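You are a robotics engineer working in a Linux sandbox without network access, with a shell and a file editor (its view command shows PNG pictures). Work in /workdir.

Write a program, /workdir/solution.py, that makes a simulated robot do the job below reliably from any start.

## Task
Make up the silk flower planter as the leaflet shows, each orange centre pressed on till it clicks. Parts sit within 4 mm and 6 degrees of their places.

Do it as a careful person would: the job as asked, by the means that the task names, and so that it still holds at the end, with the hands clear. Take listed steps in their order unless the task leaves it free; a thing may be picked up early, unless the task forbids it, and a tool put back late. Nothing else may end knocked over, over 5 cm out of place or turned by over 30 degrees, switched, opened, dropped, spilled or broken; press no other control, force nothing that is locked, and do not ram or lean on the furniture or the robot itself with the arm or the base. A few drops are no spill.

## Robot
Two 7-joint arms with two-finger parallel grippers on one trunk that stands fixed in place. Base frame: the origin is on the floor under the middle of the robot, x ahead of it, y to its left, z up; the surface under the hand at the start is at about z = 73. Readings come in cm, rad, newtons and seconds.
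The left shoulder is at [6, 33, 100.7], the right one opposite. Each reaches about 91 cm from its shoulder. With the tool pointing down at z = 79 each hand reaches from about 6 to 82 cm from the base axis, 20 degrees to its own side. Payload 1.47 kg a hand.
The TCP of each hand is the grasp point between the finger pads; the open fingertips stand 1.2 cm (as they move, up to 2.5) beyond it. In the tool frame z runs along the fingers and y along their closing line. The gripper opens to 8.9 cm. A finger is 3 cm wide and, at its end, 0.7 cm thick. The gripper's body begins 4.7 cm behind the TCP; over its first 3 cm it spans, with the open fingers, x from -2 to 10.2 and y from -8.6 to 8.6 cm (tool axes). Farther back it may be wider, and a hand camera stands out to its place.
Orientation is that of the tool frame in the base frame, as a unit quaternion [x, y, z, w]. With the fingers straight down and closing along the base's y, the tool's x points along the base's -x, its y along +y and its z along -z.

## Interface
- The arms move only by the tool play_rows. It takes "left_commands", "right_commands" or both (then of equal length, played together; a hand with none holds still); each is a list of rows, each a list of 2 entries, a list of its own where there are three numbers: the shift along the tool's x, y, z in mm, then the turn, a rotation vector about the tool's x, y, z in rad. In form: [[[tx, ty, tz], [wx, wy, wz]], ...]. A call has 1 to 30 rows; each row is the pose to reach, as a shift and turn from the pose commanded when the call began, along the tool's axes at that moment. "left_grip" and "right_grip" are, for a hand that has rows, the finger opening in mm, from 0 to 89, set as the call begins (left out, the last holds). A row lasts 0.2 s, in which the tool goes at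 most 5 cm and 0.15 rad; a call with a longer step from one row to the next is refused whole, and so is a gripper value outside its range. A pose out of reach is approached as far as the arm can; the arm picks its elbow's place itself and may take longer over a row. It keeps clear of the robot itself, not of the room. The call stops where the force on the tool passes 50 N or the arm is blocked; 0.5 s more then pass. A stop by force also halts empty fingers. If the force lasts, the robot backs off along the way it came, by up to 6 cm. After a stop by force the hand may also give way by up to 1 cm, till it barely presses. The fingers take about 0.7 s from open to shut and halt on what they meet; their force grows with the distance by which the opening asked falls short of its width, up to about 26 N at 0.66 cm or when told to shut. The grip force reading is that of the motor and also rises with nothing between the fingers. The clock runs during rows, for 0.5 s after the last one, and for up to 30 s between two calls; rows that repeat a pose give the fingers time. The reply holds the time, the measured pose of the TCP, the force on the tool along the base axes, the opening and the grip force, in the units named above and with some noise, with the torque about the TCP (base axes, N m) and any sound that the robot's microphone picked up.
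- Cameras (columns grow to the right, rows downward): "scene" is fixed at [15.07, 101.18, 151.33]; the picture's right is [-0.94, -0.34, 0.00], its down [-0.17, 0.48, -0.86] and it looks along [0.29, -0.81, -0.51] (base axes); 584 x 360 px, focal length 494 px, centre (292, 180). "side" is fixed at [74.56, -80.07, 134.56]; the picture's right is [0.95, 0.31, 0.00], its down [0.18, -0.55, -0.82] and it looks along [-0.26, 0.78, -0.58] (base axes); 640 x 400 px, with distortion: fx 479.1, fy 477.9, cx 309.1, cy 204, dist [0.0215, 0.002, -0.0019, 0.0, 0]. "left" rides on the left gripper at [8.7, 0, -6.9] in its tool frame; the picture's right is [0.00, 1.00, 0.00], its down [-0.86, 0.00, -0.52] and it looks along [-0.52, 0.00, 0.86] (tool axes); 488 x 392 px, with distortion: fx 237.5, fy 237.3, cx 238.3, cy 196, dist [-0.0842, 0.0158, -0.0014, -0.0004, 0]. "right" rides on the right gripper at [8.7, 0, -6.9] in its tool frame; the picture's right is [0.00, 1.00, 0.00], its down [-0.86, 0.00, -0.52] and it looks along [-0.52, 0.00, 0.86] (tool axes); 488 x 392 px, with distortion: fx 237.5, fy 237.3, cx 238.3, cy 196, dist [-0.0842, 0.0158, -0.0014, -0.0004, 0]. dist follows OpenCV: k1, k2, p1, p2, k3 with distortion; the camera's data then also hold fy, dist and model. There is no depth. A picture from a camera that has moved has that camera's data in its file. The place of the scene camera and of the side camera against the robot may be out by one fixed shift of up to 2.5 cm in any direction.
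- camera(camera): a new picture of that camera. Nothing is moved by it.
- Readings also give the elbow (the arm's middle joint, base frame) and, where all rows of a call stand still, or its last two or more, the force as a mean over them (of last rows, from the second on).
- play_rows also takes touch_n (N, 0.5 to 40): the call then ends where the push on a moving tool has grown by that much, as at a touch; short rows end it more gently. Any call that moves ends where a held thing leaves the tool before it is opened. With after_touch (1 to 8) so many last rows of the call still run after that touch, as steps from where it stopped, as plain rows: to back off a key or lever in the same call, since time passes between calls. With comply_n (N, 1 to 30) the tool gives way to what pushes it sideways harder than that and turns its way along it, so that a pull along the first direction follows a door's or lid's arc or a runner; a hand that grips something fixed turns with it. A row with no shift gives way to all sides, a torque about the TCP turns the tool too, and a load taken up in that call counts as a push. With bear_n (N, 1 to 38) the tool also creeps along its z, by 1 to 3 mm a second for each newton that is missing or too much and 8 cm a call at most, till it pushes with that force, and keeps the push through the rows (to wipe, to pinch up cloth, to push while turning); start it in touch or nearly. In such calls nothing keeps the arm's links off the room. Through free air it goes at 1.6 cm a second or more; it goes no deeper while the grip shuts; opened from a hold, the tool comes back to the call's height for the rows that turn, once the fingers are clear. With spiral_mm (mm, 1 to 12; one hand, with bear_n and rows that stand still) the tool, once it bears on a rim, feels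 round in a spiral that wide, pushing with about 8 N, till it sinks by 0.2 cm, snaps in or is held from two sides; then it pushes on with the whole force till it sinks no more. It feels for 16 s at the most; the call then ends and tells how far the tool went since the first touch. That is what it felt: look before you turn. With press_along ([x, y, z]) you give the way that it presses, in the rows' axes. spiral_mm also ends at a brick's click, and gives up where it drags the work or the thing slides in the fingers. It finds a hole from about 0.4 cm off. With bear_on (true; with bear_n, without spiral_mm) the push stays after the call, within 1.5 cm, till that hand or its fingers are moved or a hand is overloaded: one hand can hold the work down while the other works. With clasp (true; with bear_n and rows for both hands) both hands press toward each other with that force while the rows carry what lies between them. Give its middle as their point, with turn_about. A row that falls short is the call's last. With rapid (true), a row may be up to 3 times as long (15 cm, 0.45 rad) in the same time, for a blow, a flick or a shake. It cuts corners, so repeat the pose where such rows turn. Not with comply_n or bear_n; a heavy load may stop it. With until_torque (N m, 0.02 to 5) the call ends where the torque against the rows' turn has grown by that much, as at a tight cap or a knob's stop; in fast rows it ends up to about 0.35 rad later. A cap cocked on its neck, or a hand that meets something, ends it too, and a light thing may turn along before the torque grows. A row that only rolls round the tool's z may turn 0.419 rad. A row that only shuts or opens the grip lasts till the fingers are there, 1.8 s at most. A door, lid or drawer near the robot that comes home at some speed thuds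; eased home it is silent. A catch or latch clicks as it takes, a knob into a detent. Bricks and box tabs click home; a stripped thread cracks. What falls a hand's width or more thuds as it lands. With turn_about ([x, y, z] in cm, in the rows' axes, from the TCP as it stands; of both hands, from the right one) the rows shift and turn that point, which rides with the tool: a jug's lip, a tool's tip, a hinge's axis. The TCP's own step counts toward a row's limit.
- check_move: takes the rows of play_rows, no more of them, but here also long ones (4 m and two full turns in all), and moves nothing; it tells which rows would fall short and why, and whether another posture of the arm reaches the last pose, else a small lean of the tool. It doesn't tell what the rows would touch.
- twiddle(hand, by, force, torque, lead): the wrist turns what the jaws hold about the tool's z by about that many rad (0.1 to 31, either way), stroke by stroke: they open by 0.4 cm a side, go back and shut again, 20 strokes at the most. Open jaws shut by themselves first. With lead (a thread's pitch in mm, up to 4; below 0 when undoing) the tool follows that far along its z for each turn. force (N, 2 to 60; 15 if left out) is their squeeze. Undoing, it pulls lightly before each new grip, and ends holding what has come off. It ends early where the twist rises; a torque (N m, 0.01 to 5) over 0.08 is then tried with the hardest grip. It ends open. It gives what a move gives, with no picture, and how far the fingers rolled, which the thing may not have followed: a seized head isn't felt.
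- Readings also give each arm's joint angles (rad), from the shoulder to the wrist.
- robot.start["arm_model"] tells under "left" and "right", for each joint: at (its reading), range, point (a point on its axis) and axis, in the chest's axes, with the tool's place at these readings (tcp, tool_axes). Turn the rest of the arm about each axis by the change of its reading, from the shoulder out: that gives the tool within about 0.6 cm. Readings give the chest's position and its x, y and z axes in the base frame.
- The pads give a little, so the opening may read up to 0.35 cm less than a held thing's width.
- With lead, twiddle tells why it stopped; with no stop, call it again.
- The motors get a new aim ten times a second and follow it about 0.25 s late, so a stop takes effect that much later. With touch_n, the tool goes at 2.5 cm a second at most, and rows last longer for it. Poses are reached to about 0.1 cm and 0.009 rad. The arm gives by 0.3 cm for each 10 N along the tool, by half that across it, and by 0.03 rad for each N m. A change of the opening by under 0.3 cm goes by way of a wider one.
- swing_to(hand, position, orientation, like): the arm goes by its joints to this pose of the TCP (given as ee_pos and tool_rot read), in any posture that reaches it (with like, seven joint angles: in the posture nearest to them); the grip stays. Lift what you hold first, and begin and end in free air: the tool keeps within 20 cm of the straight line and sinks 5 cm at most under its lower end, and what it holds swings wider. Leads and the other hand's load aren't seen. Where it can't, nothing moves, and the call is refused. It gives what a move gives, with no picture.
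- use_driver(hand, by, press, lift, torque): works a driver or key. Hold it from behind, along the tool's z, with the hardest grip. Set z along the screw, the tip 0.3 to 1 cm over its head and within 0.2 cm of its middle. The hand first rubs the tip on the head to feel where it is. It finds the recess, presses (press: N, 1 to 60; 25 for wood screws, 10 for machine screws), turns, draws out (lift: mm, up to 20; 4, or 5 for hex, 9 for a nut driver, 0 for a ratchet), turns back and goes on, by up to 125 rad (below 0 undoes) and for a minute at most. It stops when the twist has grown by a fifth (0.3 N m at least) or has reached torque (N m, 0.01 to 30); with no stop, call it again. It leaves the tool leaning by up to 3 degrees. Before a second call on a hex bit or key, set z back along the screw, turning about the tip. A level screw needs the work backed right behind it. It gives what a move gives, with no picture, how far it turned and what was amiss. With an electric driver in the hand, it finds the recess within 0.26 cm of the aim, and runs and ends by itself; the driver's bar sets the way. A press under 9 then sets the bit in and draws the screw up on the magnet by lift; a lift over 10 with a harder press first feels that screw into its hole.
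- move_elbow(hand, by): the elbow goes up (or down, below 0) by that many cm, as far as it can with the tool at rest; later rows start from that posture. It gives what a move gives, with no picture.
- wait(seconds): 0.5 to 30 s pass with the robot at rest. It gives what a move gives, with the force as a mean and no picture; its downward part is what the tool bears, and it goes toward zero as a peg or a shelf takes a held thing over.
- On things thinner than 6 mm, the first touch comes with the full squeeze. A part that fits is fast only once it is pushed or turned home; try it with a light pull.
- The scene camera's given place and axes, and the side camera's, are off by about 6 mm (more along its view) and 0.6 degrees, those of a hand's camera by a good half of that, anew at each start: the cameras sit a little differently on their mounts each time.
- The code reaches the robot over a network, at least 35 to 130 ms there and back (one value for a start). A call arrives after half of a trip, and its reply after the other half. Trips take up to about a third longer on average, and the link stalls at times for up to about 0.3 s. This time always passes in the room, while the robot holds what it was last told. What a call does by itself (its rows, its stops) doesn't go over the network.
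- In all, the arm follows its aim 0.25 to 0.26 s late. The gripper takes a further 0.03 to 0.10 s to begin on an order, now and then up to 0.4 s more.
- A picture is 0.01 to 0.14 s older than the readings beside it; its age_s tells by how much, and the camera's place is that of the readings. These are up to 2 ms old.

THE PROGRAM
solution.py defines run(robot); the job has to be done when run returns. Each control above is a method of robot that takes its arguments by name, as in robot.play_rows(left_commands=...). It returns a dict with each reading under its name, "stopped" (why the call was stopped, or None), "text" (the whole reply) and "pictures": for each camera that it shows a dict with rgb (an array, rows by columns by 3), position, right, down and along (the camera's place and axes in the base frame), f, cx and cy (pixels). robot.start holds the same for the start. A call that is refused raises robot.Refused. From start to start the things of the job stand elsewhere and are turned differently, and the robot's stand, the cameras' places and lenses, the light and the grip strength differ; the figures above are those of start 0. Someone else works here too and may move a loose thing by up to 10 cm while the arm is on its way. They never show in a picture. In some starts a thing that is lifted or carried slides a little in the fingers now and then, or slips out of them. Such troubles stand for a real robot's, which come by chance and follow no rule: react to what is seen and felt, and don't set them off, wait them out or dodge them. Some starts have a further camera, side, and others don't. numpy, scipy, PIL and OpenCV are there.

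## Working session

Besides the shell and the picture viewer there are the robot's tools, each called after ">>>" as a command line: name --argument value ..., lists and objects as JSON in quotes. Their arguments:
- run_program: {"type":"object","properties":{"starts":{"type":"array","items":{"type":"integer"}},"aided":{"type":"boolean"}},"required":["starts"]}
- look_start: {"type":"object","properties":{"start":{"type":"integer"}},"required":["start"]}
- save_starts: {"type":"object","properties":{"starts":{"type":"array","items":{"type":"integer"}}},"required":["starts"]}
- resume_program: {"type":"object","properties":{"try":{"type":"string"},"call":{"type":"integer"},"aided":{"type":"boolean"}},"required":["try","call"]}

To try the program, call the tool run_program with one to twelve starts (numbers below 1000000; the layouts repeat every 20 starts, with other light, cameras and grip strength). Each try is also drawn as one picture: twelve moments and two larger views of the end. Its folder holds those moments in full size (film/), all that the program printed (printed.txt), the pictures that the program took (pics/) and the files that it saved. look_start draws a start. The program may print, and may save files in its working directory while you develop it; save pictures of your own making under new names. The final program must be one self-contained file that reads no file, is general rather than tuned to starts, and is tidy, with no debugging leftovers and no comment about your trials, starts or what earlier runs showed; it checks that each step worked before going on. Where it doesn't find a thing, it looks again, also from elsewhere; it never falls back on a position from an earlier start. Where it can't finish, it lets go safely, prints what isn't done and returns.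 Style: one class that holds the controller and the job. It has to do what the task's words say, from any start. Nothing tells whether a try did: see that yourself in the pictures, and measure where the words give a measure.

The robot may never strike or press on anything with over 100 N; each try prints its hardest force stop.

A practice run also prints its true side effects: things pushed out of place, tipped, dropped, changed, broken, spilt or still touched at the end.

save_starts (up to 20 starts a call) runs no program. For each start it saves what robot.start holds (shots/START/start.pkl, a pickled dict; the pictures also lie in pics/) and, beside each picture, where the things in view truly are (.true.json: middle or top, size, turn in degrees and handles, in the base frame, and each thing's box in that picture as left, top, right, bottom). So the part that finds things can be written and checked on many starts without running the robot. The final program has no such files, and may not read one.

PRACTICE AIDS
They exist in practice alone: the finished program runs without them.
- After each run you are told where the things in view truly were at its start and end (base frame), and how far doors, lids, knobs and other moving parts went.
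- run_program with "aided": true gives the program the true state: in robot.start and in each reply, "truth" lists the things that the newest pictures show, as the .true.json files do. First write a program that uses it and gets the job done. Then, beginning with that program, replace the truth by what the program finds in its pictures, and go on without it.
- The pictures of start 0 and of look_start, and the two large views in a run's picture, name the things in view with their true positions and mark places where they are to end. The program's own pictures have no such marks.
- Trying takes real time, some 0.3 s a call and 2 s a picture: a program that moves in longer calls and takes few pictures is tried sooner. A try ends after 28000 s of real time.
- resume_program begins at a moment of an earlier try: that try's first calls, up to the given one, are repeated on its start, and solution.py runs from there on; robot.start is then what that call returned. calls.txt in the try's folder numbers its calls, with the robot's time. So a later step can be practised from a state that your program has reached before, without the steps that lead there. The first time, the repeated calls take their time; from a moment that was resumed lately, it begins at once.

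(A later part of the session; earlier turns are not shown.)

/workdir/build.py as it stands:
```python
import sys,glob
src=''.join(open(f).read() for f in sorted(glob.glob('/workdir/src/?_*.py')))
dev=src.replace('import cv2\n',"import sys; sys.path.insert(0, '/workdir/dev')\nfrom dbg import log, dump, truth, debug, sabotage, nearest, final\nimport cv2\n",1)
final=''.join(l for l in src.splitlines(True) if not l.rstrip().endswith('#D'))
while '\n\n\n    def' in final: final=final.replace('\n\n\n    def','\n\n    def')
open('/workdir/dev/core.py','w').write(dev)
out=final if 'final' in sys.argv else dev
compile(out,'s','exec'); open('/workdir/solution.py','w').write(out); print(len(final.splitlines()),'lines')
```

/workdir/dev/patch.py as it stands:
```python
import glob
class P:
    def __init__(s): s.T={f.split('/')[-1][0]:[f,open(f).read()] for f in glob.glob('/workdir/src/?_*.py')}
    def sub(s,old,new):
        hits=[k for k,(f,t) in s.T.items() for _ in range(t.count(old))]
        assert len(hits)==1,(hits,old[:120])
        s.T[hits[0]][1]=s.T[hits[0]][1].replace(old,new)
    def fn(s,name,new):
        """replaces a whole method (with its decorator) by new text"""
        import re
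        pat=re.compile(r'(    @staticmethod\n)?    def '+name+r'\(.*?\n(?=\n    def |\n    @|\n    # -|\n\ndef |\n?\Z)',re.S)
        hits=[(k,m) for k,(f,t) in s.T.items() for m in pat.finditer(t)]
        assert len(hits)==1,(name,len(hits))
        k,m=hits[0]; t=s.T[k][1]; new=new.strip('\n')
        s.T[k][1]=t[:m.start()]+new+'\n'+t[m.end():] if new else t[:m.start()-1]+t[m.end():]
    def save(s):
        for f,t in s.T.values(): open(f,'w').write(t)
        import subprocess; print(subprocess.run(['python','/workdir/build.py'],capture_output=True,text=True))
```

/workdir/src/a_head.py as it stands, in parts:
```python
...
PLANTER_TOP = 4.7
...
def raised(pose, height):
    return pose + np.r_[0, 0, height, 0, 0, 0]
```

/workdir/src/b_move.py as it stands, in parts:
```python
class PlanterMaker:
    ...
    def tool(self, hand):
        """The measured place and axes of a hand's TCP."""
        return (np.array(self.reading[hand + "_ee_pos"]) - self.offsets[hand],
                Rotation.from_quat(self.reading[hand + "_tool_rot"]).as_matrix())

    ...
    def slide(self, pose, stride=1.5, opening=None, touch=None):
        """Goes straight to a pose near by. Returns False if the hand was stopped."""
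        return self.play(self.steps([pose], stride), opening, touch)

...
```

>>> run_program --starts '[609,630,653,667,681,700,723,744,768,796,817,838]' --aided true

```text
start 609: the program ran to its end; ended at 1028 s after 623 calls; force stops 0; side effects: none; picture: runs/020_start609/film.png
truly, at the start (base frame, cm): flower planter middle [59.3, -1.0, 75.4], turned -90.0 degrees; flower stem middle [47.4, 19.1, 80.0], turned -63.0 degrees; leaf pair middle [48.6, 2.7, 73.7], turned -31.0 degrees; flower calyx middle [52.2, 29.8, 73.5], turned 138.0 degrees; large pink petal cup middle [72.8, -28.8, 74.0], turned -180.0 degrees; small pink petal cup middle [65.2, -30.5, 74.0], turned 125.0 degrees; flower stem middle [50.8, 20.9, 80.0], turned -63.0 degrees; leaf pair middle [81.4, 25.2, 73.7], turned 8.0 degrees; flower calyx middle [60.7, 17.9, 73.5], turned -48.0 degrees; large yellow petal cup middle [47.9, -13.2, 74.0], turned -148.0 degrees; small yellow petal cup middle [52.1, -22.5, 74.0], turned 123.0 degrees; flower stem middle [54.1, 22.6, 80.0], turned -63.0 degrees; leaf pair middle [60.4, 31.4, 73.7], turned 10.0 degrees; flower calyx middle [35.4, 18.7, 73.5], turned -170.0 degrees; large purple petal cup middle [66.1, -18.7, 74.0], turned -97.0 degrees; small purple petal cup middle [42.5, -23.5, 74.0], turned -98.0 degrees
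truly, at the end (base frame, cm): flower planter middle [59.3, -1.0, 75.4], turned -90.0 degrees; flower stem middle [60.1, -1.0, 81.0], turned -102.0 degrees; leaf pair middle [60.2, -1.0, 80.8], turned -89.0 degrees; flower calyx middle [60.1, -1.1, 84.6], turned 80.0 degrees; large pink petal cup middle [60.4, 7.6, 86.2], turned 102.0 degrees; small pink petal cup middle [60.4, 7.6, 87.0], turned 126.0 degrees; flower stem middle [60.1, -9.8, 81.0], turned -103.0 degrees; leaf pair middle [60.3, 7.7, 80.8], turned -89.0 degrees; flower calyx middle [60.4, 7.6, 84.7], turned -80.0 degrees; large yellow petal cup middle [60.1, -1.1, 86.1], turned -167.0 degrees; small yellow petal cup middle [60.1, -1.0, 86.9], turned 127.0 degrees; flower stem middle [60.3, 7.7, 81.0], turned -66.0 degrees; leaf pair middle [60.1, -9.8, 80.8], turned -90.0 degrees; flower calyx middle [60.1, -9.8, 84.6], turned -171.0 degrees; large purple petal cup middle [60.1, -9.8, 86.1], turned -96.0 degrees; small purple petal cup middle [60.2, -9.8, 86.9], turned -95.0 degrees
The planter is made up.

start 630: the program ran to its end; ended at 986 s after 563 calls; force stops 0; side effects: none; picture: runs/020_start630/film.png
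truly, at the start (base frame, cm): flower planter middle [59.4, -8.8, 75.4], turned -91.0 degrees; flower stem middle [57.4, 9.0, 80.0], turned -90.0 degrees; leaf pair middle [46.3, 18.1, 73.7], turned 108.0 degrees; flower calyx middle [37.8, 18.1, 73.5], turned 73.0 degrees; large pink petal cup middle [64.6, -29.2, 74.0], turned -150.0 degrees; small pink petal cup middle [37.8, -36.2, 74.0], turned -112.0 degrees; flower stem middle [61.2, 9.0, 80.0], turned -90.0 degrees; leaf pair middle [56.0, 16.6, 73.7], turned 10.0 degrees; flower calyx middle [38.9, 10.4, 73.5], turned 134.0 degrees; large yellow petal cup middle [80.6, -33.2, 74.0], turned 59.0 degrees; small yellow petal cup middle [48.6, -5.0, 74.0], turned 89.0 degrees; flower stem middle [65.0, 9.0, 80.0], turned -90.0 degrees; leaf pair middle [76.4, 20.3, 73.7], turned -2.0 degrees; flower calyx middle [48.9, -17.2, 73.5], turned -83.0 degrees; large purple petal cup middle [47.2, -25.2, 74.0], turned 98.0 degrees; small purple petal cup middle [56.3, -26.2, 74.0], turned 30.0 degrees
truly, at the end (base frame, cm): flower planter middle [59.4, -8.8, 75.4], turned -91.0 degrees; flower stem middle [60.4, -0.1, 81.0], turned -100.0 degrees; leaf pair middle [60.2, -8.8, 80.8], turned 89.0 degrees; flower calyx middle [60.0, -17.6, 84.6], turned 74.0 degrees; large pink petal cup middle [60.4, -0.1, 86.1], turned -169.0 degrees; small pink petal cup middle [60.4, -0.1, 86.9], turned -100.0 degrees; flower stem middle [60.2, -8.9, 81.0], turned -99.0 degrees; leaf pair middle [60.1, -17.6, 80.8], turned -92.0 degrees; flower calyx middle [60.4, -0.1, 84.6], turned 136.0 degrees; large yellow petal cup middle [60.2, -8.9, 86.1], turned -20.0 degrees; small yellow petal cup middle [60.2, -8.9, 86.9],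 turned 93.0 degrees; flower stem middle [60.1, -17.7, 81.0], turned -132.0 degrees; leaf pair middle [60.4, -0.1, 80.8], turned 89.0 degrees; flower calyx middle [60.2, -8.9, 84.6], turned -83.0 degrees; large purple petal cup middle [60.0, -17.7, 86.1], turned 76.0 degrees; small purple petal cup middle [60.0, -17.7, 86.9], turned 82.0 degrees
The planter is made up.

start 653: the program ran to its end; ended at 976 s after 563 calls; force stops 0; side effects: none; picture: runs/020_start653/film.png
truly, at the start (base frame, cm): flower planter middle [53.1, 7.1, 75.4], turned -100.0 degrees; flower stem middle [47.4, 24.0, 80.0], turned -90.0 degrees; leaf pair middle [42.9, 32.5, 73.7], turned -101.0 degrees; flower calyx middle [24.9, 12.4, 73.5], turned -147.0 degrees; large pink petal cup middle [32.1, -7.2, 74.0], turned -76.0 degrees; small pink petal cup middle [35.5, 1.6, 74.0], turned -152.0 degrees; flower stem middle [51.2, 24.0, 80.0], turned -90.0 degrees; leaf pair middle [54.0, 31.4, 73.7], turned 175.0 degrees; flower calyx middle [34.0, 21.0, 73.5], turned -47.0 degrees; large yellow petal cup middle [40.9, 16.8, 74.0], turned -1.0 degrees; small yellow petal cup middle [26.1, 0.9, 74.0], turned -80.0 degrees; flower stem middle [55.0, 24.0, 80.0], turned -90.0 degrees; leaf pair middle [70.5, 29.9, 73.7], turned 139.0 degrees; flower calyx middle [32.5, 34.4, 73.5], turned 65.0 degrees; large purple petal cup middle [54.4, -12.8, 74.0], turned 69.0 degrees; small purple petal cup middle [28.1, -21.5, 74.0], turned 102.0 degrees
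truly, at the end (base frame, cm): flower planter middle [53.1, 7.1, 75.4], turned -100.0 degrees; flower stem middle [53.9, 7.0, 81.0], turned -79.0 degrees; leaf pair middle [53.9, 7.0, 80.8], turned -98.0 degrees; flower calyx middle [52.4, -1.7, 84.6], turned -147.0 degrees; large pink petal cup middle [55.5, 15.7, 86.1], turned -56.0 degrees; small pink petal cup middle [55.4, 15.6, 86.9], turned -149.0 degrees; flower stem middle [52.3, -1.7, 81.0], turned -90.0 degrees; leaf pair middle [52.3, -1.7, 80.8], turned 79.0 degrees; flower calyx middle [55.4, 15.6, 84.6], turned -27.0 degrees; large yellow petal cup middle [53.9, 6.9, 86.1], turned 1.0 degrees; small yellow petal cup middle [53.9, 7.0, 86.9], turned -80.0 degrees; flower stem middle [55.4, 15.6, 81.0], turned -80.0 degrees; leaf pair middle [55.4, 15.6, 80.8], turned 80.0 degrees; flower calyx middle [53.9, 6.9, 84.6], turned -45.0 degrees; large purple petal cup middle [52.4, -1.7, 86.1], turned 89.0 degrees; small purple petal cup middle [52.3, -1.7, 86.9], turned 97.0 degrees
The planter is made up.

start 667: the program ran to its end; ended at 929 s after 594 calls; force stops 0; side effects: none; picture: runs/020_start667/film.png
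truly, at the start (base frame, cm): flower planter middle [66.7, -2.0, 75.4], turned 90.0 degrees; flower stem middle [59.6, 26.5, 80.0], turned -91.0 degrees; leaf pair middle [41.3, 35.9, 73.7], turned 34.0 degrees; flower calyx middle [57.2, 14.4, 73.5], turned -42.0 degrees; large pink petal cup middle [59.4, -22.0, 74.0], turned 127.0 degrees; small pink petal cup middle [46.0, -26.8, 74.0], turned 79.0 degrees; flower stem middle [63.4, 26.5, 80.0], turned -91.0 degrees; leaf pair middle [63.3, 35.9, 73.7], turned 19.0 degrees; flower calyx middle [49.9, 5.5, 73.5], turned 88.0 degrees; large yellow petal cup middle [52.0, -7.4, 74.0], turned -23.0 degrees; small yellow petal cup middle [41.4, 3.2, 74.0], turned -132.0 degrees; flower stem middle [67.2, 26.4, 80.0], turned -91.0 degrees; leaf pair middle [75.7, 32.1, 73.7], turned -51.0 degrees; flower calyx middle [51.3, 33.3, 73.5], turned 8.0 degrees; large purple petal cup middle [71.5, -24.6, 74.0], turned 63.0 degrees; small purple petal cup middle [41.2, -10.4, 74.0], turned -151.0 degrees
truly, at the end (base frame, cm): flower planter middle [66.7, -2.0, 75.4], turned 90.0 degrees; flower stem middle [65.9, -10.8, 81.0], turned -119.0 degrees; leaf pair middle [66.0, -2.1, 80.8], turned -90.0 degrees; flower calyx middle [65.9, 6.7, 84.6], turned -32.0 degrees; large pink petal cup middle [65.9, -10.8, 86.1], turned 178.0 degrees; small pink petal cup middle [65.9, -10.8, 86.9], turned 96.0 degrees; flower stem middle [65.9, -2.0, 81.0], turned -92.0 degrees; leaf pair middle [66.0, -10.8, 80.8], turned -89.0 degrees; flower calyx middle [65.9, -2.1, 84.6], turned 127.0 degrees; large yellow petal cup middle [65.9, -2.0, 86.1], turned -43.0 degrees; small yellow petal cup middle [65.9, -2.1, 86.9], turned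 -133.0 degrees; flower stem middle [65.8, 6.7, 81.0], turned -90.0 degrees; leaf pair middle [65.9, 6.8, 80.8], turned -90.0 degrees; flower calyx middle [66.0, -10.8, 84.6], turned -102.0 degrees; large purple petal cup middle [65.8, 6.8, 86.1], turned 133.0 degrees; small purple petal cup middle [65.9, 6.7, 86.9], turned -150.0 degrees
The planter is made up.

start 681: the program ran to its end; ended at 952 s after 609 calls; force stops 0; side effects: none; picture: runs/020_start681/film.png
truly, at the start (base frame, cm): flower planter middle [68.0, -5.0, 75.4], turned -96.0 degrees; flower stem middle [67.4, 14.7, 80.0], turned -100.0 degrees; leaf pair middle [79.4, 23.3, 73.7], turned 166.0 degrees; flower calyx middle [55.7, -8.3, 73.5], turned 115.0 degrees; large pink petal cup middle [68.1, -26.9, 74.0], turned -98.0 degrees; small pink petal cup middle [77.0, -23.3, 74.0], turned -162.0 degrees; flower stem middle [71.2, 14.0, 80.0], turned -100.0 degrees; leaf pair middle [67.0, 24.1, 73.7], turned -142.0 degrees; flower calyx middle [46.8, -19.8, 73.5], turned 118.0 degrees; large yellow petal cup middle [60.0, -33.4, 74.0], turned -88.0 degrees; small yellow petal cup middle [56.9, -18.3, 74.0], turned 21.0 degrees; flower stem middle [74.9, 13.4, 80.0], turned -100.0 degrees; leaf pair middle [49.5, 23.3, 73.7], turned -122.0 degrees; flower calyx middle [57.3, 27.7, 73.5], turned -129.0 degrees; large purple petal cup middle [81.1, -38.1, 74.0], turned 12.0 degrees; small purple petal cup middle [47.4, -30.9, 74.0], turned 65.0 degrees
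truly, at the end (base frame, cm): flower planter middle [68.0, -5.0, 75.4], turned -96.0 degrees; flower stem middle [67.9, -13.8, 81.0], turned -128.0 degrees; leaf pair middle [67.9, -13.8, 80.8], turned -95.0 degrees; flower calyx middle [68.8, -5.0, 84.6], turned 144.0 degrees; large pink petal cup middle [69.7, 3.8, 86.1], turned 162.0 degrees; small pink petal cup middle [69.7, 3.7, 86.9], turned -154.0 degrees; flower stem middle [68.8, -5.1, 81.0], turned -112.0 degrees; leaf pair middle [68.7, -5.1, 80.8], turned 83.0 degrees; flower calyx middle [69.7, 3.7, 84.6], turned 108.0 degrees; large yellow petal cup middle [68.8, -5.2, 86.1], turned -119.0 degrees; small yellow petal cup middle [68.7, -5.0, 86.9], turned 19.0 degrees; flower stem middle [69.7, 3.7, 81.0], turned -121.0 degrees; leaf pair middle [69.7, 3.7, 80.8], turned -95.0 degrees; flower calyx middle [67.8, -13.9, 84.6], turned 161.0 degrees; large purple petal cup middle [67.8, -13.8, 86.1], turned 12.0 degrees; small purple petal cup middle [67.8, -13.8, 86.9], turned 65.0 degrees
The planter is made up.

start 700: the program ran to its end; ended at 938 s after 603 calls; force stops 0; side effects: none; picture: runs/020_start700/film.png
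truly, at the start (base frame, cm): flower planter middle [64.3, -11.0, 75.4], turned -90.0 degrees; flower stem middle [65.1, 10.8, 80.0], turned -103.0 degrees; leaf pair middle [38.5, 2.3, 73.7], turned 48.0 degrees; flower calyx middle [82.6, 26.7, 73.5], turned -160.0 degrees; large pink petal cup middle [64.3, -32.9, 74.0], turned -119.0 degrees; small pink petal cup middle [43.1, -12.6, 74.0], turned 20.0 degrees; flower stem middle [68.8, 9.9, 80.0], turned -103.0 degrees; leaf pair middle [52.5, 9.8, 73.7], turned 144.0 degrees; flower calyx middle [39.4, -5.3, 73.5], turned -103.0 degrees; large yellow petal cup middle [73.7, -6.9, 74.0], turned -178.0 degrees; small yellow petal cup middle [73.5, -23.2, 74.0], turned -142.0 degrees; flower stem middle [72.5, 9.0, 80.0], turned -103.0 degrees; leaf pair middle [50.8, 20.7, 73.7], turned 64.0 degrees; flower calyx middle [56.1, -15.0, 73.5], turned -87.0 degrees; large purple petal cup middle [45.6, -25.3, 74.0], turned 163.0 degrees; small purple petal cup middle [50.7, -9.4, 74.0], turned 170.0 degrees
truly, at the end (base frame, cm): flower planter middle [64.3, -11.0, 75.4], turned -90.0 degrees; flower stem middle [65.1, -2.2, 81.0], turned -113.0 degrees; leaf pair middle [65.0, -19.8, 80.8], turned 92.0 degrees; flower calyx middle [65.1, -11.0, 84.6], turned -170.0 degrees; large pink petal cup middle [65.1, -2.2, 86.1], turned -119.0 degrees; small pink petal cup middle [65.1, -2.3, 86.9], turned 17.0 degrees; flower stem middle [65.1, -19.8, 81.0], turned -114.0 degrees; leaf pair middle [65.1, -11.0, 80.8], turned 89.0 degrees; flower calyx middle [65.0, -19.9, 84.6], turned -102.0 degrees; large yellow petal cup middle [65.1, -11.0, 86.1], turned 142.0 degrees; small yellow petal cup middle [65.1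, -11.0, 86.9], turned -138.0 degrees; flower stem middle [65.1, -11.0, 81.0], turned -122.0 degrees; leaf pair middle [65.1, -2.2, 80.8], turned 91.0 degrees; flower calyx middle [65.1, -2.3, 84.6], turned -107.0 degrees; large purple petal cup middle [65.1, -19.9, 86.1], turned -177.0 degrees; small purple petal cup middle [65.1, -19.8, 86.9], turned -149.0 degrees
The planter is made up.

start 723: the program ran to its end; ended at 886 s after 526 calls; force stops 0; side effects: none; picture: runs/020_start723/film.png
truly, at the start (base frame, cm): flower planter middle [55.2, 9.6, 75.4], turned -88.0 degrees; flower stem middle [46.4, 30.9, 80.0], turned -97.0 degrees; leaf pair middle [48.4, 40.1, 73.7], turned -114.0 degrees; flower calyx middle [40.1, 20.7, 73.5], turned 124.0 degrees; large pink petal cup middle [45.3, -19.7, 74.0], turned -45.0 degrees; small pink petal cup middle [33.7, 7.8, 74.0], turned 5.0 degrees; flower stem middle [50.1, 30.5, 80.0], turned -97.0 degrees; leaf pair middle [37.6, 40.7, 73.7], turned 59.0 degrees; flower calyx middle [46.2, 3.7, 73.5], turned -154.0 degrees; large yellow petal cup middle [37.1, -1.0, 74.0], turned -47.0 degrees; small yellow petal cup middle [39.9, 8.6, 74.0], turned 79.0 degrees; flower stem middle [53.9, 30.0, 80.0], turned -97.0 degrees; leaf pair middle [41.7, 15.0, 73.7], turned -180.0 degrees; flower calyx middle [64.0, 12.8, 73.5], turned -126.0 degrees; large purple petal cup middle [55.7, -18.4, 74.0], turned -161.0 degrees; small purple petal cup middle [33.5, -15.0, 74.0], turned -157.0 degrees
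truly, at the end (base frame, cm): flower planter middle [55.2, 9.6, 75.4], turned -88.0 degrees; flower stem middle [55.7, 18.4, 81.0], turned -96.0 degrees; leaf pair middle [55.7, 18.5, 80.8], turned 93.0 degrees; flower calyx middle [55.7, 18.4, 84.6], turned 127.0 degrees; large pink petal cup middle [55.7, 18.4, 86.1], turned -64.0 degrees; small pink petal cup middle [55.7, 18.4, 86.9], turned 1.0 degrees; flower stem middle [56.1, 9.7, 81.0], turned -95.0 degrees; leaf pair middle [56.1, 9.7, 80.8], turned 91.0 degrees; flower calyx middle [56.3, 0.8, 84.6], turned -143.0 degrees; large yellow petal cup middle [56.0, 9.6, 86.1], turned -76.0 degrees; small yellow petal cup middle [56.0, 9.6, 86.9], turned 83.0 degrees; flower stem middle [56.4, 0.8, 81.0], turned -97.0 degrees; leaf pair middle [56.3, 0.8, 80.8], turned -88.0 degrees; flower calyx middle [56.0, 9.6, 84.6], turned -105.0 degrees; large purple petal cup middle [56.3, 0.8, 86.1], turned -162.0 degrees; small purple petal cup middle [56.4, 0.8, 86.9], turned -156.0 degrees
The planter is made up.

start 744: the program ran to its end; ended at 890 s after 555 calls; force stops 0; side effects: none; picture: runs/020_start744/film.png
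truly, at the start (base frame, cm): flower planter middle [67.8, 2.5, 75.4], turned -91.0 degrees; flower stem middle [62.4, 19.0, 80.0], turned -90.0 degrees; leaf pair middle [61.7, 28.9, 73.7], turned -111.0 degrees; flower calyx middle [55.2, 26.8, 73.5], turned 85.0 degrees; large pink petal cup middle [44.8, -29.5, 74.0], turned -113.0 degrees; small pink petal cup middle [53.0, -4.6, 74.0], turned 38.0 degrees; flower stem middle [66.2, 19.0, 80.0], turned -90.0 degrees; leaf pair middle [79.7, 29.8, 73.7], turned 121.0 degrees; flower calyx middle [48.8, 32.7, 73.5], turned 33.0 degrees; large yellow petal cup middle [43.2, -1.3, 74.0], turned -48.0 degrees; small yellow petal cup middle [53.6, -31.0, 74.0], turned 11.0 degrees; flower stem middle [70.0, 19.0, 80.0], turned -90.0 degrees; leaf pair middle [70.7, 29.3, 73.7], turned -80.0 degrees; flower calyx middle [53.0, 13.8, 73.5], turned -158.0 degrees; large purple petal cup middle [57.8, -21.5, 74.0], turned 179.0 degrees; small purple petal cup middle [57.1, -14.1, 74.0], turned -48.0 degrees
truly, at the end (base frame, cm): flower planter middle [67.8, 2.5, 75.4], turned -91.0 degrees; flower stem middle [68.4, -6.4, 81.0], turned -109.0 degrees; leaf pair middle [68.8, 11.2, 80.8], turned -90.0 degrees; flower calyx middle [68.4, -6.4, 84.6], turned 6.0 degrees; large pink petal cup middle [68.7, 11.2, 86.1], turned -83.0 degrees; small pink petal cup middle [68.8, 11.2, 86.9], turned 42.0 degrees; flower stem middle [68.6, 2.5, 81.0], turned -88.0 degrees; leaf pair middle [68.6, 2.5, 80.8], turned 89.0 degrees; flower calyx middle [68.7, 11.2, 84.6], turned -16.0 degrees; large yellow petal cup middle [68.6, 2.4, 86.1], turned -37.0 degrees; small yellow petal cup middle [68.6, 2.5, 86.9], turned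 43.0 degrees; flower stem middle [68.7, 11.2, 81.0], turned -90.0 degrees; leaf pair middle [68.4, -6.3, 80.8], turned -91.0 degrees; flower calyx middle [68.6, 2.4, 84.6], turned -157.0 degrees; large purple petal cup middle [68.3, -6.4, 86.1], turned 178.0 degrees; small purple petal cup middle [68.3, -6.4, 86.9], turned -44.0 degrees
The planter is made up.

start 768: the program ran to its end; ended at 763 s after 465 calls; force stops 0; side effects: none; picture: runs/020_start768/film.png
truly, at the start (base frame, cm): flower planter middle [65.1, -10.0, 75.4], turned -92.0 degrees; flower stem middle [63.5, 8.6, 80.0], turned -97.0 degrees; leaf pair middle [75.5, 19.7, 73.7], turned 170.0 degrees; flower calyx middle [39.4, -17.6, 73.5], turned -145.0 degrees; large pink petal cup middle [72.3, -39.7, 74.0], turned -1.0 degrees; small pink petal cup middle [45.0, -37.3, 74.0], turned -97.0 degrees; flower stem middle [67.2, 8.1, 80.0], turned -97.0 degrees; leaf pair middle [46.3, 22.6, 73.7], turned -16.0 degrees; flower calyx middle [42.0, -7.9, 73.5], turned 137.0 degrees; large yellow petal cup middle [62.5, -29.9, 74.0], turned -66.0 degrees; small yellow petal cup middle [52.6, -17.2, 74.0], turned 25.0 degrees; flower stem middle [71.0, 7.6, 80.0], turned -97.0 degrees; leaf pair middle [51.9, -3.9, 73.7], turned 123.0 degrees; flower calyx middle [44.3, 0.3, 73.5], turned 61.0 degrees; large purple petal cup middle [72.1, -30.2, 74.0], turned 132.0 degrees; small purple petal cup middle [50.2, -29.7, 74.0], turned -6.0 degrees
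truly, at the end (base frame, cm): flower planter middle [65.1, -10.0, 75.4], turned -92.0 degrees; flower stem middle [65.5, -18.9, 81.0], turned -106.0 degrees; leaf pair middle [66.3, -1.3, 80.8], turned 87.0 degrees; flower calyx middle [66.3, -1.3, 84.6], turned -144.0 degrees; large pink petal cup middle [66.2, -1.3, 86.1], turned -12.0 degrees; small pink petal cup middle [66.2, -1.3, 86.9], turned -87.0 degrees; flower stem middle [65.8, -10.0, 81.0], turned -108.0 degrees; leaf pair middle [65.5, -18.9, 80.8], turned -92.0 degrees; flower calyx middle [65.5, -18.9, 84.6], turned 138.0 degrees; large yellow petal cup middle [65.8, -10.0, 86.1], turned -26.0 degrees; small yellow petal cup middle [65.8, -10.1, 86.9], turned 25.0 degrees; flower stem middle [66.2, -1.3, 81.0], turned -87.0 degrees; leaf pair middle [65.9, -10.0, 80.8], turned 88.0 degrees; flower calyx middle [65.9, -10.0, 84.6], turned 60.0 degrees; large purple petal cup middle [65.6, -18.8, 86.1], turned 92.0 degrees; small purple petal cup middle [65.5, -18.9, 86.9], turned -1.0 degrees
The planter is made up.

start 796: the program ran to its end; ended at 824 s after 493 calls; force stops 0; side effects: none; picture: runs/020_start796/film.png
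truly, at the start (base frame, cm): flower planter middle [65.2, 0.8, 75.4], turned 91.0 degrees; flower stem middle [63.4, 17.9, 80.0], turned -87.0 degrees; leaf pair middle [40.4, 22.3, 73.7], turned 37.0 degrees; flower calyx middle [49.2, 34.3, 73.5], turned 89.0 degrees; large pink petal cup middle [42.0, -17.8, 74.0], turned 147.0 degrees; small pink petal cup middle [56.8, -8.3, 74.0], turned 175.0 degrees; flower stem middle [67.2, 18.1, 80.0], turned -87.0 degrees; leaf pair middle [61.3, 30.1, 73.7], turned 147.0 degrees; flower calyx middle [55.2, 3.2, 73.5], turned -95.0 degrees; large yellow petal cup middle [52.2, -18.8, 74.0], turned -1.0 degrees; small yellow petal cup middle [44.1, -30.1, 74.0], turned -60.0 degrees; flower stem middle [71.0, 18.2, 80.0], turned -87.0 degrees; leaf pair middle [76.8, 29.0, 73.7], turned -154.0 degrees; flower calyx middle [40.7, -7.2, 73.5], turned -94.0 degrees; large purple petal cup middle [62.8, -19.1, 74.0], turned 19.0 degrees; small purple petal cup middle [54.7, -30.3, 74.0], turned -48.0 degrees
truly, at the end (base frame, cm): flower planter middle [65.2, 0.8, 75.4], turned 91.0 degrees; flower stem middle [64.5, -8.0, 81.0], turned -118.0 degrees; leaf pair middle [64.4, 0.7, 80.8], turned 92.0 degrees; flower calyx middle [64.4, 0.8, 84.6], turned 19.0 degrees; large pink petal cup middle [64.5, -8.0, 86.1], turned 117.0 degrees; small pink petal cup middle [64.4, -8.0, 86.9], turned 160.0 degrees; flower stem middle [64.3, 0.8, 81.0], turned -88.0 degrees; leaf pair middle [64.3, 9.6, 80.8], turned 90.0 degrees; flower calyx middle [64.3, 9.6, 84.6], turned -87.0 degrees; large yellow petal cup middle [64.3, 0.8, 86.1], turned -31.0 degrees; small yellow petal cup middle [64.3, 0.8, 86.9], turned -60.0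 degrees; flower stem middle [64.3, 9.6, 81.0], turned -88.0 degrees; leaf pair middle [64.5, -8.0, 80.8], turned 90.0 degrees; flower calyx middle [64.4, -8.0, 84.6], turned -93.0 degrees; large purple petal cup middle [64.3, 9.6, 86.1], turned -32.0 degrees; small purple petal cup middle [64.2, 9.6, 86.9], turned -32.0 degrees
The planter is made up.

start 817: the program ran to its end; ended at 835 s after 515 calls; force stops 0; side effects: none; picture: runs/020_start817/film.png
truly, at the start (base frame, cm): flower planter middle [56.9, 1.1, 75.4], turned -99.0 degrees; flower stem middle [51.8, 19.6, 80.0], turned -83.0 degrees; leaf pair middle [35.8, 21.1, 73.7], turned -123.0 degrees; flower calyx middle [34.9, 6.1, 73.5], turned 44.0 degrees; large pink petal cup middle [36.5, -31.5, 74.0], turned -6.0 degrees; small pink petal cup middle [48.8, -29.2, 74.0], turned 30.0 degrees; flower stem middle [55.6, 20.1, 80.0], turned -83.0 degrees; leaf pair middle [48.0, 29.2, 73.7], turned 11.0 degrees; flower calyx middle [66.9, 10.1, 73.5], turned 57.0 degrees; large yellow petal cup middle [51.4, -20.6, 74.0], turned 177.0 degrees; small yellow petal cup middle [57.2, -32.2, 74.0], turned -99.0 degrees; flower stem middle [59.3, 20.6, 80.0], turned -83.0 degrees; leaf pair middle [74.6, 33.5, 73.7], turned 154.0 degrees; flower calyx middle [40.1, -5.1, 73.5], turned -29.0 degrees; large purple petal cup middle [43.7, 2.5, 74.0], turned 79.0 degrees; small purple petal cup middle [63.2, -24.7, 74.0], turned -147.0 degrees
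truly, at the end (base frame, cm): flower planter middle [56.9, 1.1, 75.4], turned -99.0 degrees; flower stem middle [59.1, 9.6, 81.0], turned -80.0 degrees; leaf pair middle [56.3, -7.8, 80.8], turned -101.0 degrees; flower calyx middle [59.1, 9.6, 84.6], turned 43.0 degrees; large pink petal cup middle [59.1, 9.6, 86.1], turned -5.0 degrees; small pink petal cup middle [59.1, 9.6, 86.9], turned 31.0 degrees; flower stem middle [57.7, 0.9, 81.0], turned -83.0 degrees; leaf pair middle [57.7, 0.9, 80.8], turned 82.0 degrees; flower calyx middle [57.7, 0.9, 84.6], turned 79.0 degrees; large yellow petal cup middle [57.7, 0.9, 86.1], turned 117.0 degrees; small yellow petal cup middle [57.7, 0.9, 86.9], turned -58.0 degrees; flower stem middle [56.3, -7.8, 81.0], turned -83.0 degrees; leaf pair middle [59.1, 9.6, 80.8], turned 81.0 degrees; flower calyx middle [56.3, -7.8, 84.6], turned -39.0 degrees; large purple petal cup middle [56.3, -7.8, 86.1], turned 68.0 degrees; small purple petal cup middle [56.3, -7.8, 86.9], turned -145.0 degrees
The planter is made up.

start 838: the program ran to its end; ended at 858 s after 480 calls; force stops 0; side effects: none; picture: runs/020_start838/film.png
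truly, at the start (base frame, cm): flower planter middle [63.8, -7.9, 75.4], turned -90.0 degrees; flower stem middle [59.1, 8.9, 80.0], turned -88.0 degrees; leaf pair middle [57.5, 19.6, 73.7], turned -60.0 degrees; flower calyx middle [85.3, 17.2, 73.5], turned 106.0 degrees; large pink petal cup middle [60.6, -28.6, 74.0], turned -1.0 degrees; small pink petal cup middle [49.5, -12.3, 74.0], turned 180.0 degrees; flower stem middle [62.9, 9.0, 80.0], turned -88.0 degrees; leaf pair middle [52.5, -5.2, 73.7], turned 143.0 degrees; flower calyx middle [41.6, 15.3, 73.5], turned -67.0 degrees; large yellow petal cup middle [36.9, -33.4, 74.0], turned -165.0 degrees; small yellow petal cup middle [39.2, -3.9, 74.0], turned -128.0 degrees; flower stem middle [66.7, 9.1, 80.0], turned -88.0 degrees; leaf pair middle [68.3, 14.5, 73.7], turned -2.0 degrees; flower calyx middle [36.7, -15.6, 73.5], turned -107.0 degrees; large purple petal cup middle [49.3, -33.9, 74.0], turned -84.0 degrees; small purple petal cup middle [64.4, -36.3, 74.0], turned -39.0 degrees
truly, at the end (base frame, cm): flower planter middle [63.8, -7.9, 75.4], turned -90.0 degrees; flower stem middle [64.7, 0.9, 81.0], turned -99.0 degrees; leaf pair middle [64.5, -16.7, 80.8], turned -90.0 degrees; flower calyx middle [64.5, -16.7, 84.6], turned 66.0 degrees; large pink petal cup middle [64.6, 0.9, 86.1], turned 39.0 degrees; small pink petal cup middle [64.7, 0.9, 86.9], turned 177.0 degrees; flower stem middle [64.6, -7.9, 81.0], turned -80.0 degrees; leaf pair middle [64.5, -7.9, 80.8], turned 90.0 degrees; flower calyx middle [64.7, 0.9, 84.6], turned -68.0 degrees; large yellow petal cup middle [64.5, -7.9, 86.1], turned 175.0 degrees; small yellow petal cup middle [64.5, -7.9, 86.9], turned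 -132.0 degrees; flower stem middle [64.5, -16.7, 81.0], turned -6.0 degrees; leaf pair middle [64.7, 0.9, 80.8], turned -92.0 degrees; flower calyx middle [64.5, -7.9, 84.6], turned -107.0 degrees; large purple petal cup middle [64.5, -16.6, 86.1], turned -115.0 degrees; small purple petal cup middle [64.5, -16.7, 86.9], turned -42.0 degrees
The planter is made up.
```

```bash
cd /workdir; cp -r src tmp/src_v5; W=420 python dev/summ.py 020 | cut -c1-520
```

```text
== 020_start609 #623 t1028 21 plans | The planter is made up.
  #182 leaf ['yellow'] [48.6 2.7 73.] right 0 0 | 3 probes: [-0.03 -0.05]-3.41 [0.02 0.14]-3.42 [0.07 -0.]-4.96
  #276 leaf ['pink'] [43.5 -1.6 73.] left 0 0 | pic52 review leaf yellow 4.1 0.77 TRUE ([-0.0, -0.1], 7.1, 'yaw', 5.0, 'tilt', 0) | #327 pic52 STRAIGHTEN leaf yellow 4.1 left [55.23682265 -1.02709082 83.1694326 -0.00056192 45. 0.] 1.1 | 7 probes: [0.02 -0.11]-3.42 [0.11 0.]-3.42 [-0.04 0.25]-3.43 [-0.1 -0.13]-6.99
  #386 calyx ['yellow'] [52.2 29.8 73.] left 0 0 | pic62 slip [0.25 -0.13 0.] w 3.19 | pic63 review leaf pink 3.1 0.77 TRUE ([-0.1, 0.0], 7.1, 'yaw', 4.0, 'tilt', 0)
  #454 large ['yellow'] [48. -13.3 73.] right 0 0 | pic72 slip [0.09 -0.24 0.] w 5.68 | pic73 review leaf pink 4.2 0.64 TRUE ([-0.1, 0.0], 7.1, 'yaw', 5.0, 'tilt', 0)
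  #519 small ['yellow'] [52.2 -22.4 73.] right 0 0 | pic83 review leaf pink 4.3 0.66 TRUE ([-0.1, 0.0], 7.1, 'yaw', 5.0, 'tilt', 0)
  #587 centre ['yellow'] [42.9 -30.4 73.] right 0 0 | pic93 review leaf pink 4.9 0.66 TRUE ([-0.0, 0.0], 7.1, 'yaw', 5.0, 'tilt', 0) | #611 pic93 STRAIGHTEN leaf pink 4.9 right [55.24747371 7.76560949 83.1694326 -0.00056192 45. 0.] 3.6 | FINAL 15 parts; pin leaf yaw1, yel leaf yaw1, pur leaf yaw0
== 020_start630 #563 t986 20 plans | The planter is made up.
  #184 leaf ['yellow'] [46.4 18.1 73.1] right 0 0 | 3 probes: [-0.03 0.01]-3.41 [-0.03 -0.16]-3.42 [0.13 0.16]-7.06
  #214 leaf ['purple'] [56. 16.6 73.1] right 0 0 | #237 pic44 MISHAP the green leaf could not be taken to its place | #258 pic50 BLOB leaf [76.3 20.1 75.2] 1525 3 | WAYS [(0 0.0 0.85) (12 0.2 0.78) (180 2.6 0.77) (180 1.2 0.76) (0 0.0 0.85) (1 0.1 0.85)] | FOUND leaf [76.4 20.3 73.1] tilt 0 None 0.85 TRUE ([-0.0, -0.0], 0.0, 'yaw', 89.0, 'tilt', 0)
  #393 large ['pink'] [64.7 -29.2 73.1] right 0 0 | pic72 slip [0.17 -0.24 0.] w 5.68
  #409 large ['purple'] [47.2 -25.1 73.1] right 0 0 | 5 probes: [0.08 -0.09]-0.11 [-0.16 0.08]-0.13 [-0.02 -0.09]-0.11 [0.27 -0.07]-2.55
  #541 centre ['yellow'] [41.8 -41.4 73.1] right 0 0 | FINAL 15 parts; pin leaf yaw0, yel leaf yaw0, pur leaf yaw-1
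== 020_start653 #563 t976 19 plans | The planter is made up.
  #211 leaf ['purple'] [54.1 31.5 72.9] left 0 0 | 3 probes: [-0. -0.01]-3.43 [-0.02 0.04]-3.43 [-0.02 -0.16]-7.06
  #241 leaf ['pink'] [70.6 29.9 72.9] left 31 0 | 9 probes: [0. 0.18]-3.41 [-0.05 -0.21]-3.41 [-0.11 0.07]-3.44 [0.16 -0.08]-6.95
  #535 centre ['purple'] [43.4 -0.9 72.9] left 8 0 | FINAL 15 parts; pin leaf yaw0, yel leaf yaw2, pur leaf yaw-1
== 020_start667 #594 t928 21 plans | The planter is made up.
  #178 leaf ['yellow'] [41.4 36. 73.] left 0 0 | 4 probes: [-0.1 -0.04]-3.45 [0.04 -0.]-3.44 [-0.04 0.07]-3.43 [0.08 -0.25]-6.93
  #333 calyx ['pink'] [51.3 33.3 73.] left 16 0 | pic61 review bow bow 3.3 0.59 TRUE None
  #360 large ['purple'] [71.6 -24.5 73.] right -16 0 | pic63 last look 0.0 1.0 | #371 pic63 MISHAP the purple large is not where it was | #390 pic69 BLOB large [77.2 -26.3 75.3] 2796 3 | WAYS [(0 0.0 0.85) (180 3.1 0.84) (180 1.8 0.71) (70 2.1 0.67) (0 0.0 0.85) (1 0.0 0.85)] | FOUND large [77.4 -26.5 73.] tilt 0 None 0.85 TRUE ([-0.0, -0.0], 0.0, 'yaw', -28.5, 'tilt', 0)
  #565 centre ['pink'] [58.5 0.1 73.] right 16 0 | FINAL 15 parts; pin leaf yaw1, yel leaf yaw0, pur leaf yaw0
== 020_start681 #609 t952 22 plans | The planter is made up.
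  #289 leaf ['purple'] [49.6 10.5 73.] right 0 0 | pic55 review leaf pink 3.2 0.77 TRUE ([0.0, 0.0], 7.1, 'yaw', 4.2, 'tilt', 0) | #327 pic55 STRAIGHTEN leaf pink 3.2 right [64.8331951 4.29367337 83.1768001 -6.2073176 45. 0.] 0.1 | 5 probes: [0.06 -0.09]-3.42 [-0. 0.09]-3.44 [-0.08 -0.11]-3.39 [0.09 0.22]-7.02
  #585 centre ['purple'] [48. -4.4 73.] right 0 0 | FINAL 15 parts; pin leaf yaw1, yel leaf yaw-1, pur leaf yaw1
== 020_start700 #603 t938 22 plans | The planter is made up.
  #219 leaf ['yellow'] [52.5 9.8 73.] right 0 0 | 5 probes: [0.08 -0.04]-3.45 [0. 0.03]-3.43 [-0.13 -0.03]-3.42 [-0.02 -0.11]-7.11
  #277 leaf ['pink'] [50.8 20.8 73.] left 0 0 | #287 pic51 BAD GRASP False 3.28 | #289 pic51 MISHAP the green leaf could not be gripped | #308 pic57 BLOB leaf [50.8 20.7 74.2] 834 3 | WAYS [(0 0.0 0.82) (180 1.2 0.62) (70 0.9 0.56) (70 0.9 0.51) (0 0.0 0.82) (2 0.1 0.84)] | FOUND leaf [50.7 20.8 73.] tilt 0 None 0.82 TRUE ([0.1, -0.1], 0.0, 'yaw', -26.0, 'tilt', 0)
  #579 centre ['pink'] [39.3 18.9 73.] right 0 0 | FINAL 15 parts; pin leaf yaw1, yel leaf yaw-1, pur leaf yaw2
== 020_start723 #526 t886 20 plans | The planter is made up.
  #334 large ['pink'] [45.3 -19.7 73.] left -8 0 | pic63 slip [0.25 -0.17 0.] w 5.71
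  #499 centre ['purple'] [62.3 -10.6 73.] right 0 0 | FINAL 15 parts; pin leaf yaw1, yel leaf yaw-1, pur leaf yaw0
== 020_start744 #555 t890 21 plans | The planter is made up.
  #168 leaf ['yellow'] [79.8 29.8 73.] left -16 0 | 4 probes: [-0.05 -0.02]-3.41 [0.11 0.11]-3.4 [0.12 -0.13]-3.4 [0.04 0.08]-6.95
  #205 leaf ['pink'] [61.8 29. 73.] left 0 0 | 3 probes: [0.06 -0.04]-3.42 [-0.01 0.08]-3.41 [-0.03 -0.02]-7.08
  #249 leaf ['purple'] [55.6 4.6 73.] right 0 0 | pic48 last look 0.0 1.0 | #257 pic48 MISHAP the green leaf is not where it was | #276 pic54 BLOB leaf [50. 7.8 74.5] 1046 3 | WAYS [(0 0.0 0.83) (180 1.2 0.63) (70 0.9 0.56) (70 0.9 0.5) (0 0.0 0.83) (0 0.1 0.84)] | FOUND leaf [50. 7.8 73.] tilt 0 None 0.83 TRUE ([-0.0, 0.0], 0.0, 'yaw', -53.7, 'tilt', 0)
  #460 small ['pink'] [53.1 -4.6 73.] left 0 0 | pic87 slip [0.22 -0.31 0.] w 3.75
  #529 centre ['pink'] [42.2 32.3 73.] left 0 0 | FINAL 15 parts; pin leaf yaw1, yel leaf yaw0, pur leaf yaw0
== 020_start768 #465 t763 19 plans | The planter is made up.
  #89 bow ['bow'] [56.3 17.3 72.9] right 8 0 | 3 probes: [0.01 -0.03]-0.17 [0.03 0.08]-0.06 [0.01 -0.13]-3.21
  #440 centre ['purple'] [43.5 -23.5 72.9] right 0 0 | FINAL 15 parts; pin leaf yaw-1, yel leaf yaw0, pur leaf yaw0
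== 020_start796 #493 t824 20 plans | The planter is made up.
  #402 centre ['purple'] [43.2 9. 73.] left 0 0 | pic80 last look 0.0 1.0 | #410 pic80 MISHAP the orange centre is not where it was | #432 pic86 BLOB centre [38.7 16.1 74.1] 97 3 | WAYS [(0 0.0 0.77) (180 2.5 0.64) (90 0.7 0.61) (90 0.7 0.61) (0 0.0 0.77) (0 0.0 0.77)] | FOUND centre [38.7 16.1 73.] tilt 0 None 0.77 TRUE None
  #469 centre ['yellow'] [47.7 -8.3 73.] left 0 0 | FINAL 15 parts; pin leaf yaw-1, yel leaf yaw1, pur leaf yaw-1
== 020_start817 #515 t834 20 plans | The planter is made up.
  #246 leaf ['pink'] [74.6 33.5 73.] left 0 0 | 3 probes: [-0.02 0.04]-3.44 [0.05 -0.17]-3.43 [0.02 -0.07]-7.05
  #491 centre ['purple'] [65.1 -32.8 73.] right 0 0 | FINAL 15 parts; pin leaf yaw0, yel leaf yaw1, pur leaf yaw-2
== 020_start838 #480 t858 20 plans | The planter is made up.
  #459 centre ['purple'] [34.8 -44.2 73.] right 0 0 | FINAL 15 parts; pin leaf yaw-2, yel leaf yaw0, pur leaf yaw0
```

```bash
cd /workdir; export OMP_NUM_THREADS=1; cat > tmp/t42.py <<'E'
import glob,re,sys,numpy as np,collections
E=collections.defaultdict(list); B=collections.defaultdict(list)
for run in sorted(sum([glob.glob('/workdir/runs/'+a+'*') for a in sys.argv[1:]],[])):
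    step=None
    for l in open(run+'/log.txt'):
        w=l.split()
        if l.startswith('PLAN') and '[]' not in l: step=w[1]
        if w and w[0]=='review':
            m=re.search(r"'yaw', (?:np.float64\()?(-?[\d.]+)",l)
            if w[1]=='leaf' and m: E[step].append((float(w[3])-float(m.group(1)),float(w[4]),float(m.group(1))))
            if w[1]=='bow': B[step].append((float(w[3]),float(w[4])))
for k,v in E.items():
    v=np.array(v); print('leaf',k,len(v),'err sd %.2f max %.1f'%(v[:,0].std(),abs(v[:,0]).max()),'overlap min %.2f'%v[:,1].min(),'true sd %.2f max %.1f'%(v[:,2].std(),abs(v[:,2]).max()))
for k,v in B.items():
    v=np.array(v); print('bow',k,len(v),'mean %.2f sd %.2f max %.1f'%(v[:,0].mean(),v[:,0].std(),abs(v[:,0]).max()),'overlap min %.2f'%v[:,1].min())
E
python tmp/t42.py 020; grep -n -B14 -A3 "BAD GRASP" runs/020_start700/log.txt | cut -c1-220
```

```text
leaf leaf 39 err sd 0.72 max 3.0 overlap min 0.74 true sd 1.35 max 5.0
leaf calyx 36 err sd 0.70 max 2.2 overlap min 0.69 true sd 0.98 max 4.0
leaf large 36 err sd 0.73 max 1.6 overlap min 0.64 true sd 1.11 max 5.0
leaf small 36 err sd 0.72 max 1.8 overlap min 0.64 true sd 1.11 max 5.0
leaf centre 39 err sd 0.78 max 1.7 overlap min 0.64 true sd 1.22 max 5.0
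bow bow 12 mean 0.02 sd 0.21 max 0.5 overlap min 0.79
bow stem 12 mean 0.22 sd 0.35 max 0.8 overlap min 0.76
bow leaf 13 mean 0.09 sd 0.64 max 1.8 overlap min 0.71
bow calyx 12 mean 0.48 sd 0.91 max 3.3 overlap min 0.59
bow large 12 mean 0.14 sd 0.38 max 0.7 overlap min 0.60
bow small 12 mean -0.15 sd 0.49 max 1.2 overlap min 0.62
bow centre 13 mean -0.22 sd 0.59 max 1.3 overlap min 0.67
288-  #276 t450 r n3 [64.92, -19.81, 83.07] F [0.3, 0.2, -0.6] w 2.61 {'right_grip': 26.6}  
289-  #277 t452 r n11 [64.98, -19.74, 91.32] F [0.1, -0.4, 0.3] w 2.61   
290-  TRUE [('leaf pair', [-0.2, -0.1], 16.9, 90.0, 2), ('stem', [0.0, -0.1], 1.5, -114.0, 0)]
291-PLAN leaf ['pink'] [50.8 20.8 73. ] left 0 0
292-  #279 t460 r n14 [34.11, -54.21, 104.16] F [-0.5, 0.4, -1.0] w 8.86 {'right_grip': 89.0}  
293-  #281 t464 l n13 [50.99, 21.6, 81.92] F [0.0, 0.4, 0.1] w 4.98 {'left_grip': 50.0}  
294-  #282 pic50 left
295-  inspect leaf [-0.01  0.06  0.  ] 0.1 0.85
296-  grasp [50.9 20.8 75.6 64.2  0.   0. ] 0.3
297-  #284 t466 l n4 [50.81, 20.68, 77.79] F [-0.9, 1.0, -1.3] w 3.22 {'left_grip': 33.0}  
298-  #285 t466 l n1 [50.74, 20.83, 77.82] F [-0.3, -0.3, 1.0] w 3.22   
299-  #286 pic51 left
300-  last look 1.0 0.0
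301-  #287 t468 l n7 [50.85, 20.8, 75.48] F [0.6, -0.2, 0.0] w 3.28 {'touch_n': 4} stopped in row 7 (left hand): touch;  
302:  BAD GRASP False 3.28
303-  #288 t470 l n3 [50.85, 20.81, 75.48] F [0.4, 0.1, 0.7] w 3.28 {'left_grip': 33.0}  
304-  #289 t471 l n4 [50.76, 20.97, 77.63] F [-0.2, 0.7, 0.2] w 3.28   
305-MISHAP the green leaf could not be gripped
```

```bash
cd /workdir; export OMP_NUM_THREADS=1; python - <<'E'
import sys; sys.path.insert(0,'/workdir/dev')
from patch import P
p=P()
p.sub('''        there = self.slide(pose, 0.35, touch=4)
        if there:
''','''        there = self.slide(pose, 0.35, touch=4)
        if not there and self.tool(self.hand)[0][2] < pose[2] + 0.1:
            there, pose = True, raised(pose, 0.1)
        if there:
''')
p.sub('(3 if part.kind == kind else 4.5)','(3.3 if part.kind == "leaf" else 4)')
p.sub('''        return Record(**{**vars(way), "at": at, "axes": axes, "overlap": overlaps.mean()})
''','''        lowest = (at + body @ axes.T)[:, 2].min() - self.table
        afloat = not way.hole and min(lowest, abs(lowest - PLANTER_TOP)) > 0.6
        return Record(**{**vars(way), "at": at, "axes": axes, "overlap": overlaps.mean() - 0.06 * afloat})
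''')
p.save()
E
grep -c "" /dev/null; for f in runs/0*/log.txt; do n=$(grep -c "slipped\|SLIP\|left the tool\|has shifted" $f); [ $n -gt 0 ] && echo $f $n; done; grep -h "left the tool\|leaves the tool\|slipped" runs/01[68]*/log.txt | cut -c1-220 | head -20
```

```text
CompletedProcess(args=['python', '/workdir/build.py'], returncode=0, stdout='1561 lines\n', stderr='')
0
runs/014_start178/log.txt 1
runs/016_start396/log.txt 1
runs/016_start465/log.txt 1
runs/016_start487/log.txt 6
runs/018_start465/log.txt 1
runs/018_start507/log.txt 2
runs/018_start561/log.txt 1
  #243 t418 l n14 [57.39, 6.84, 86.27] F [0.8, -0.7, -0.6] w 0.0  stopped in row 7 (left hand): the held thing left the tool; the commanded pose is now the measured one 
MISHAP the green leaf slipped out of the fingers
MISHAP the green leaf slipped out of the fingers
  #365 t632 l n6 [46.53, 11.76, 77.53] F [-0.9, -3.2, 9.0] w 1.77  stopped in row 4 (left hand): the held thing left the tool; the commanded pose is now the measured one 
MISHAP the green leaf slipped out of the fingers
  #369 t637 l n17 [56.77, 19.83, 85.16] F [-1.5, -1.6, 0.6] w 0.0  stopped in row 7 (left hand): the held thing left the tool; the commanded pose is now the measured one 
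MISHAP the green calyx slipped out of the fingers
```

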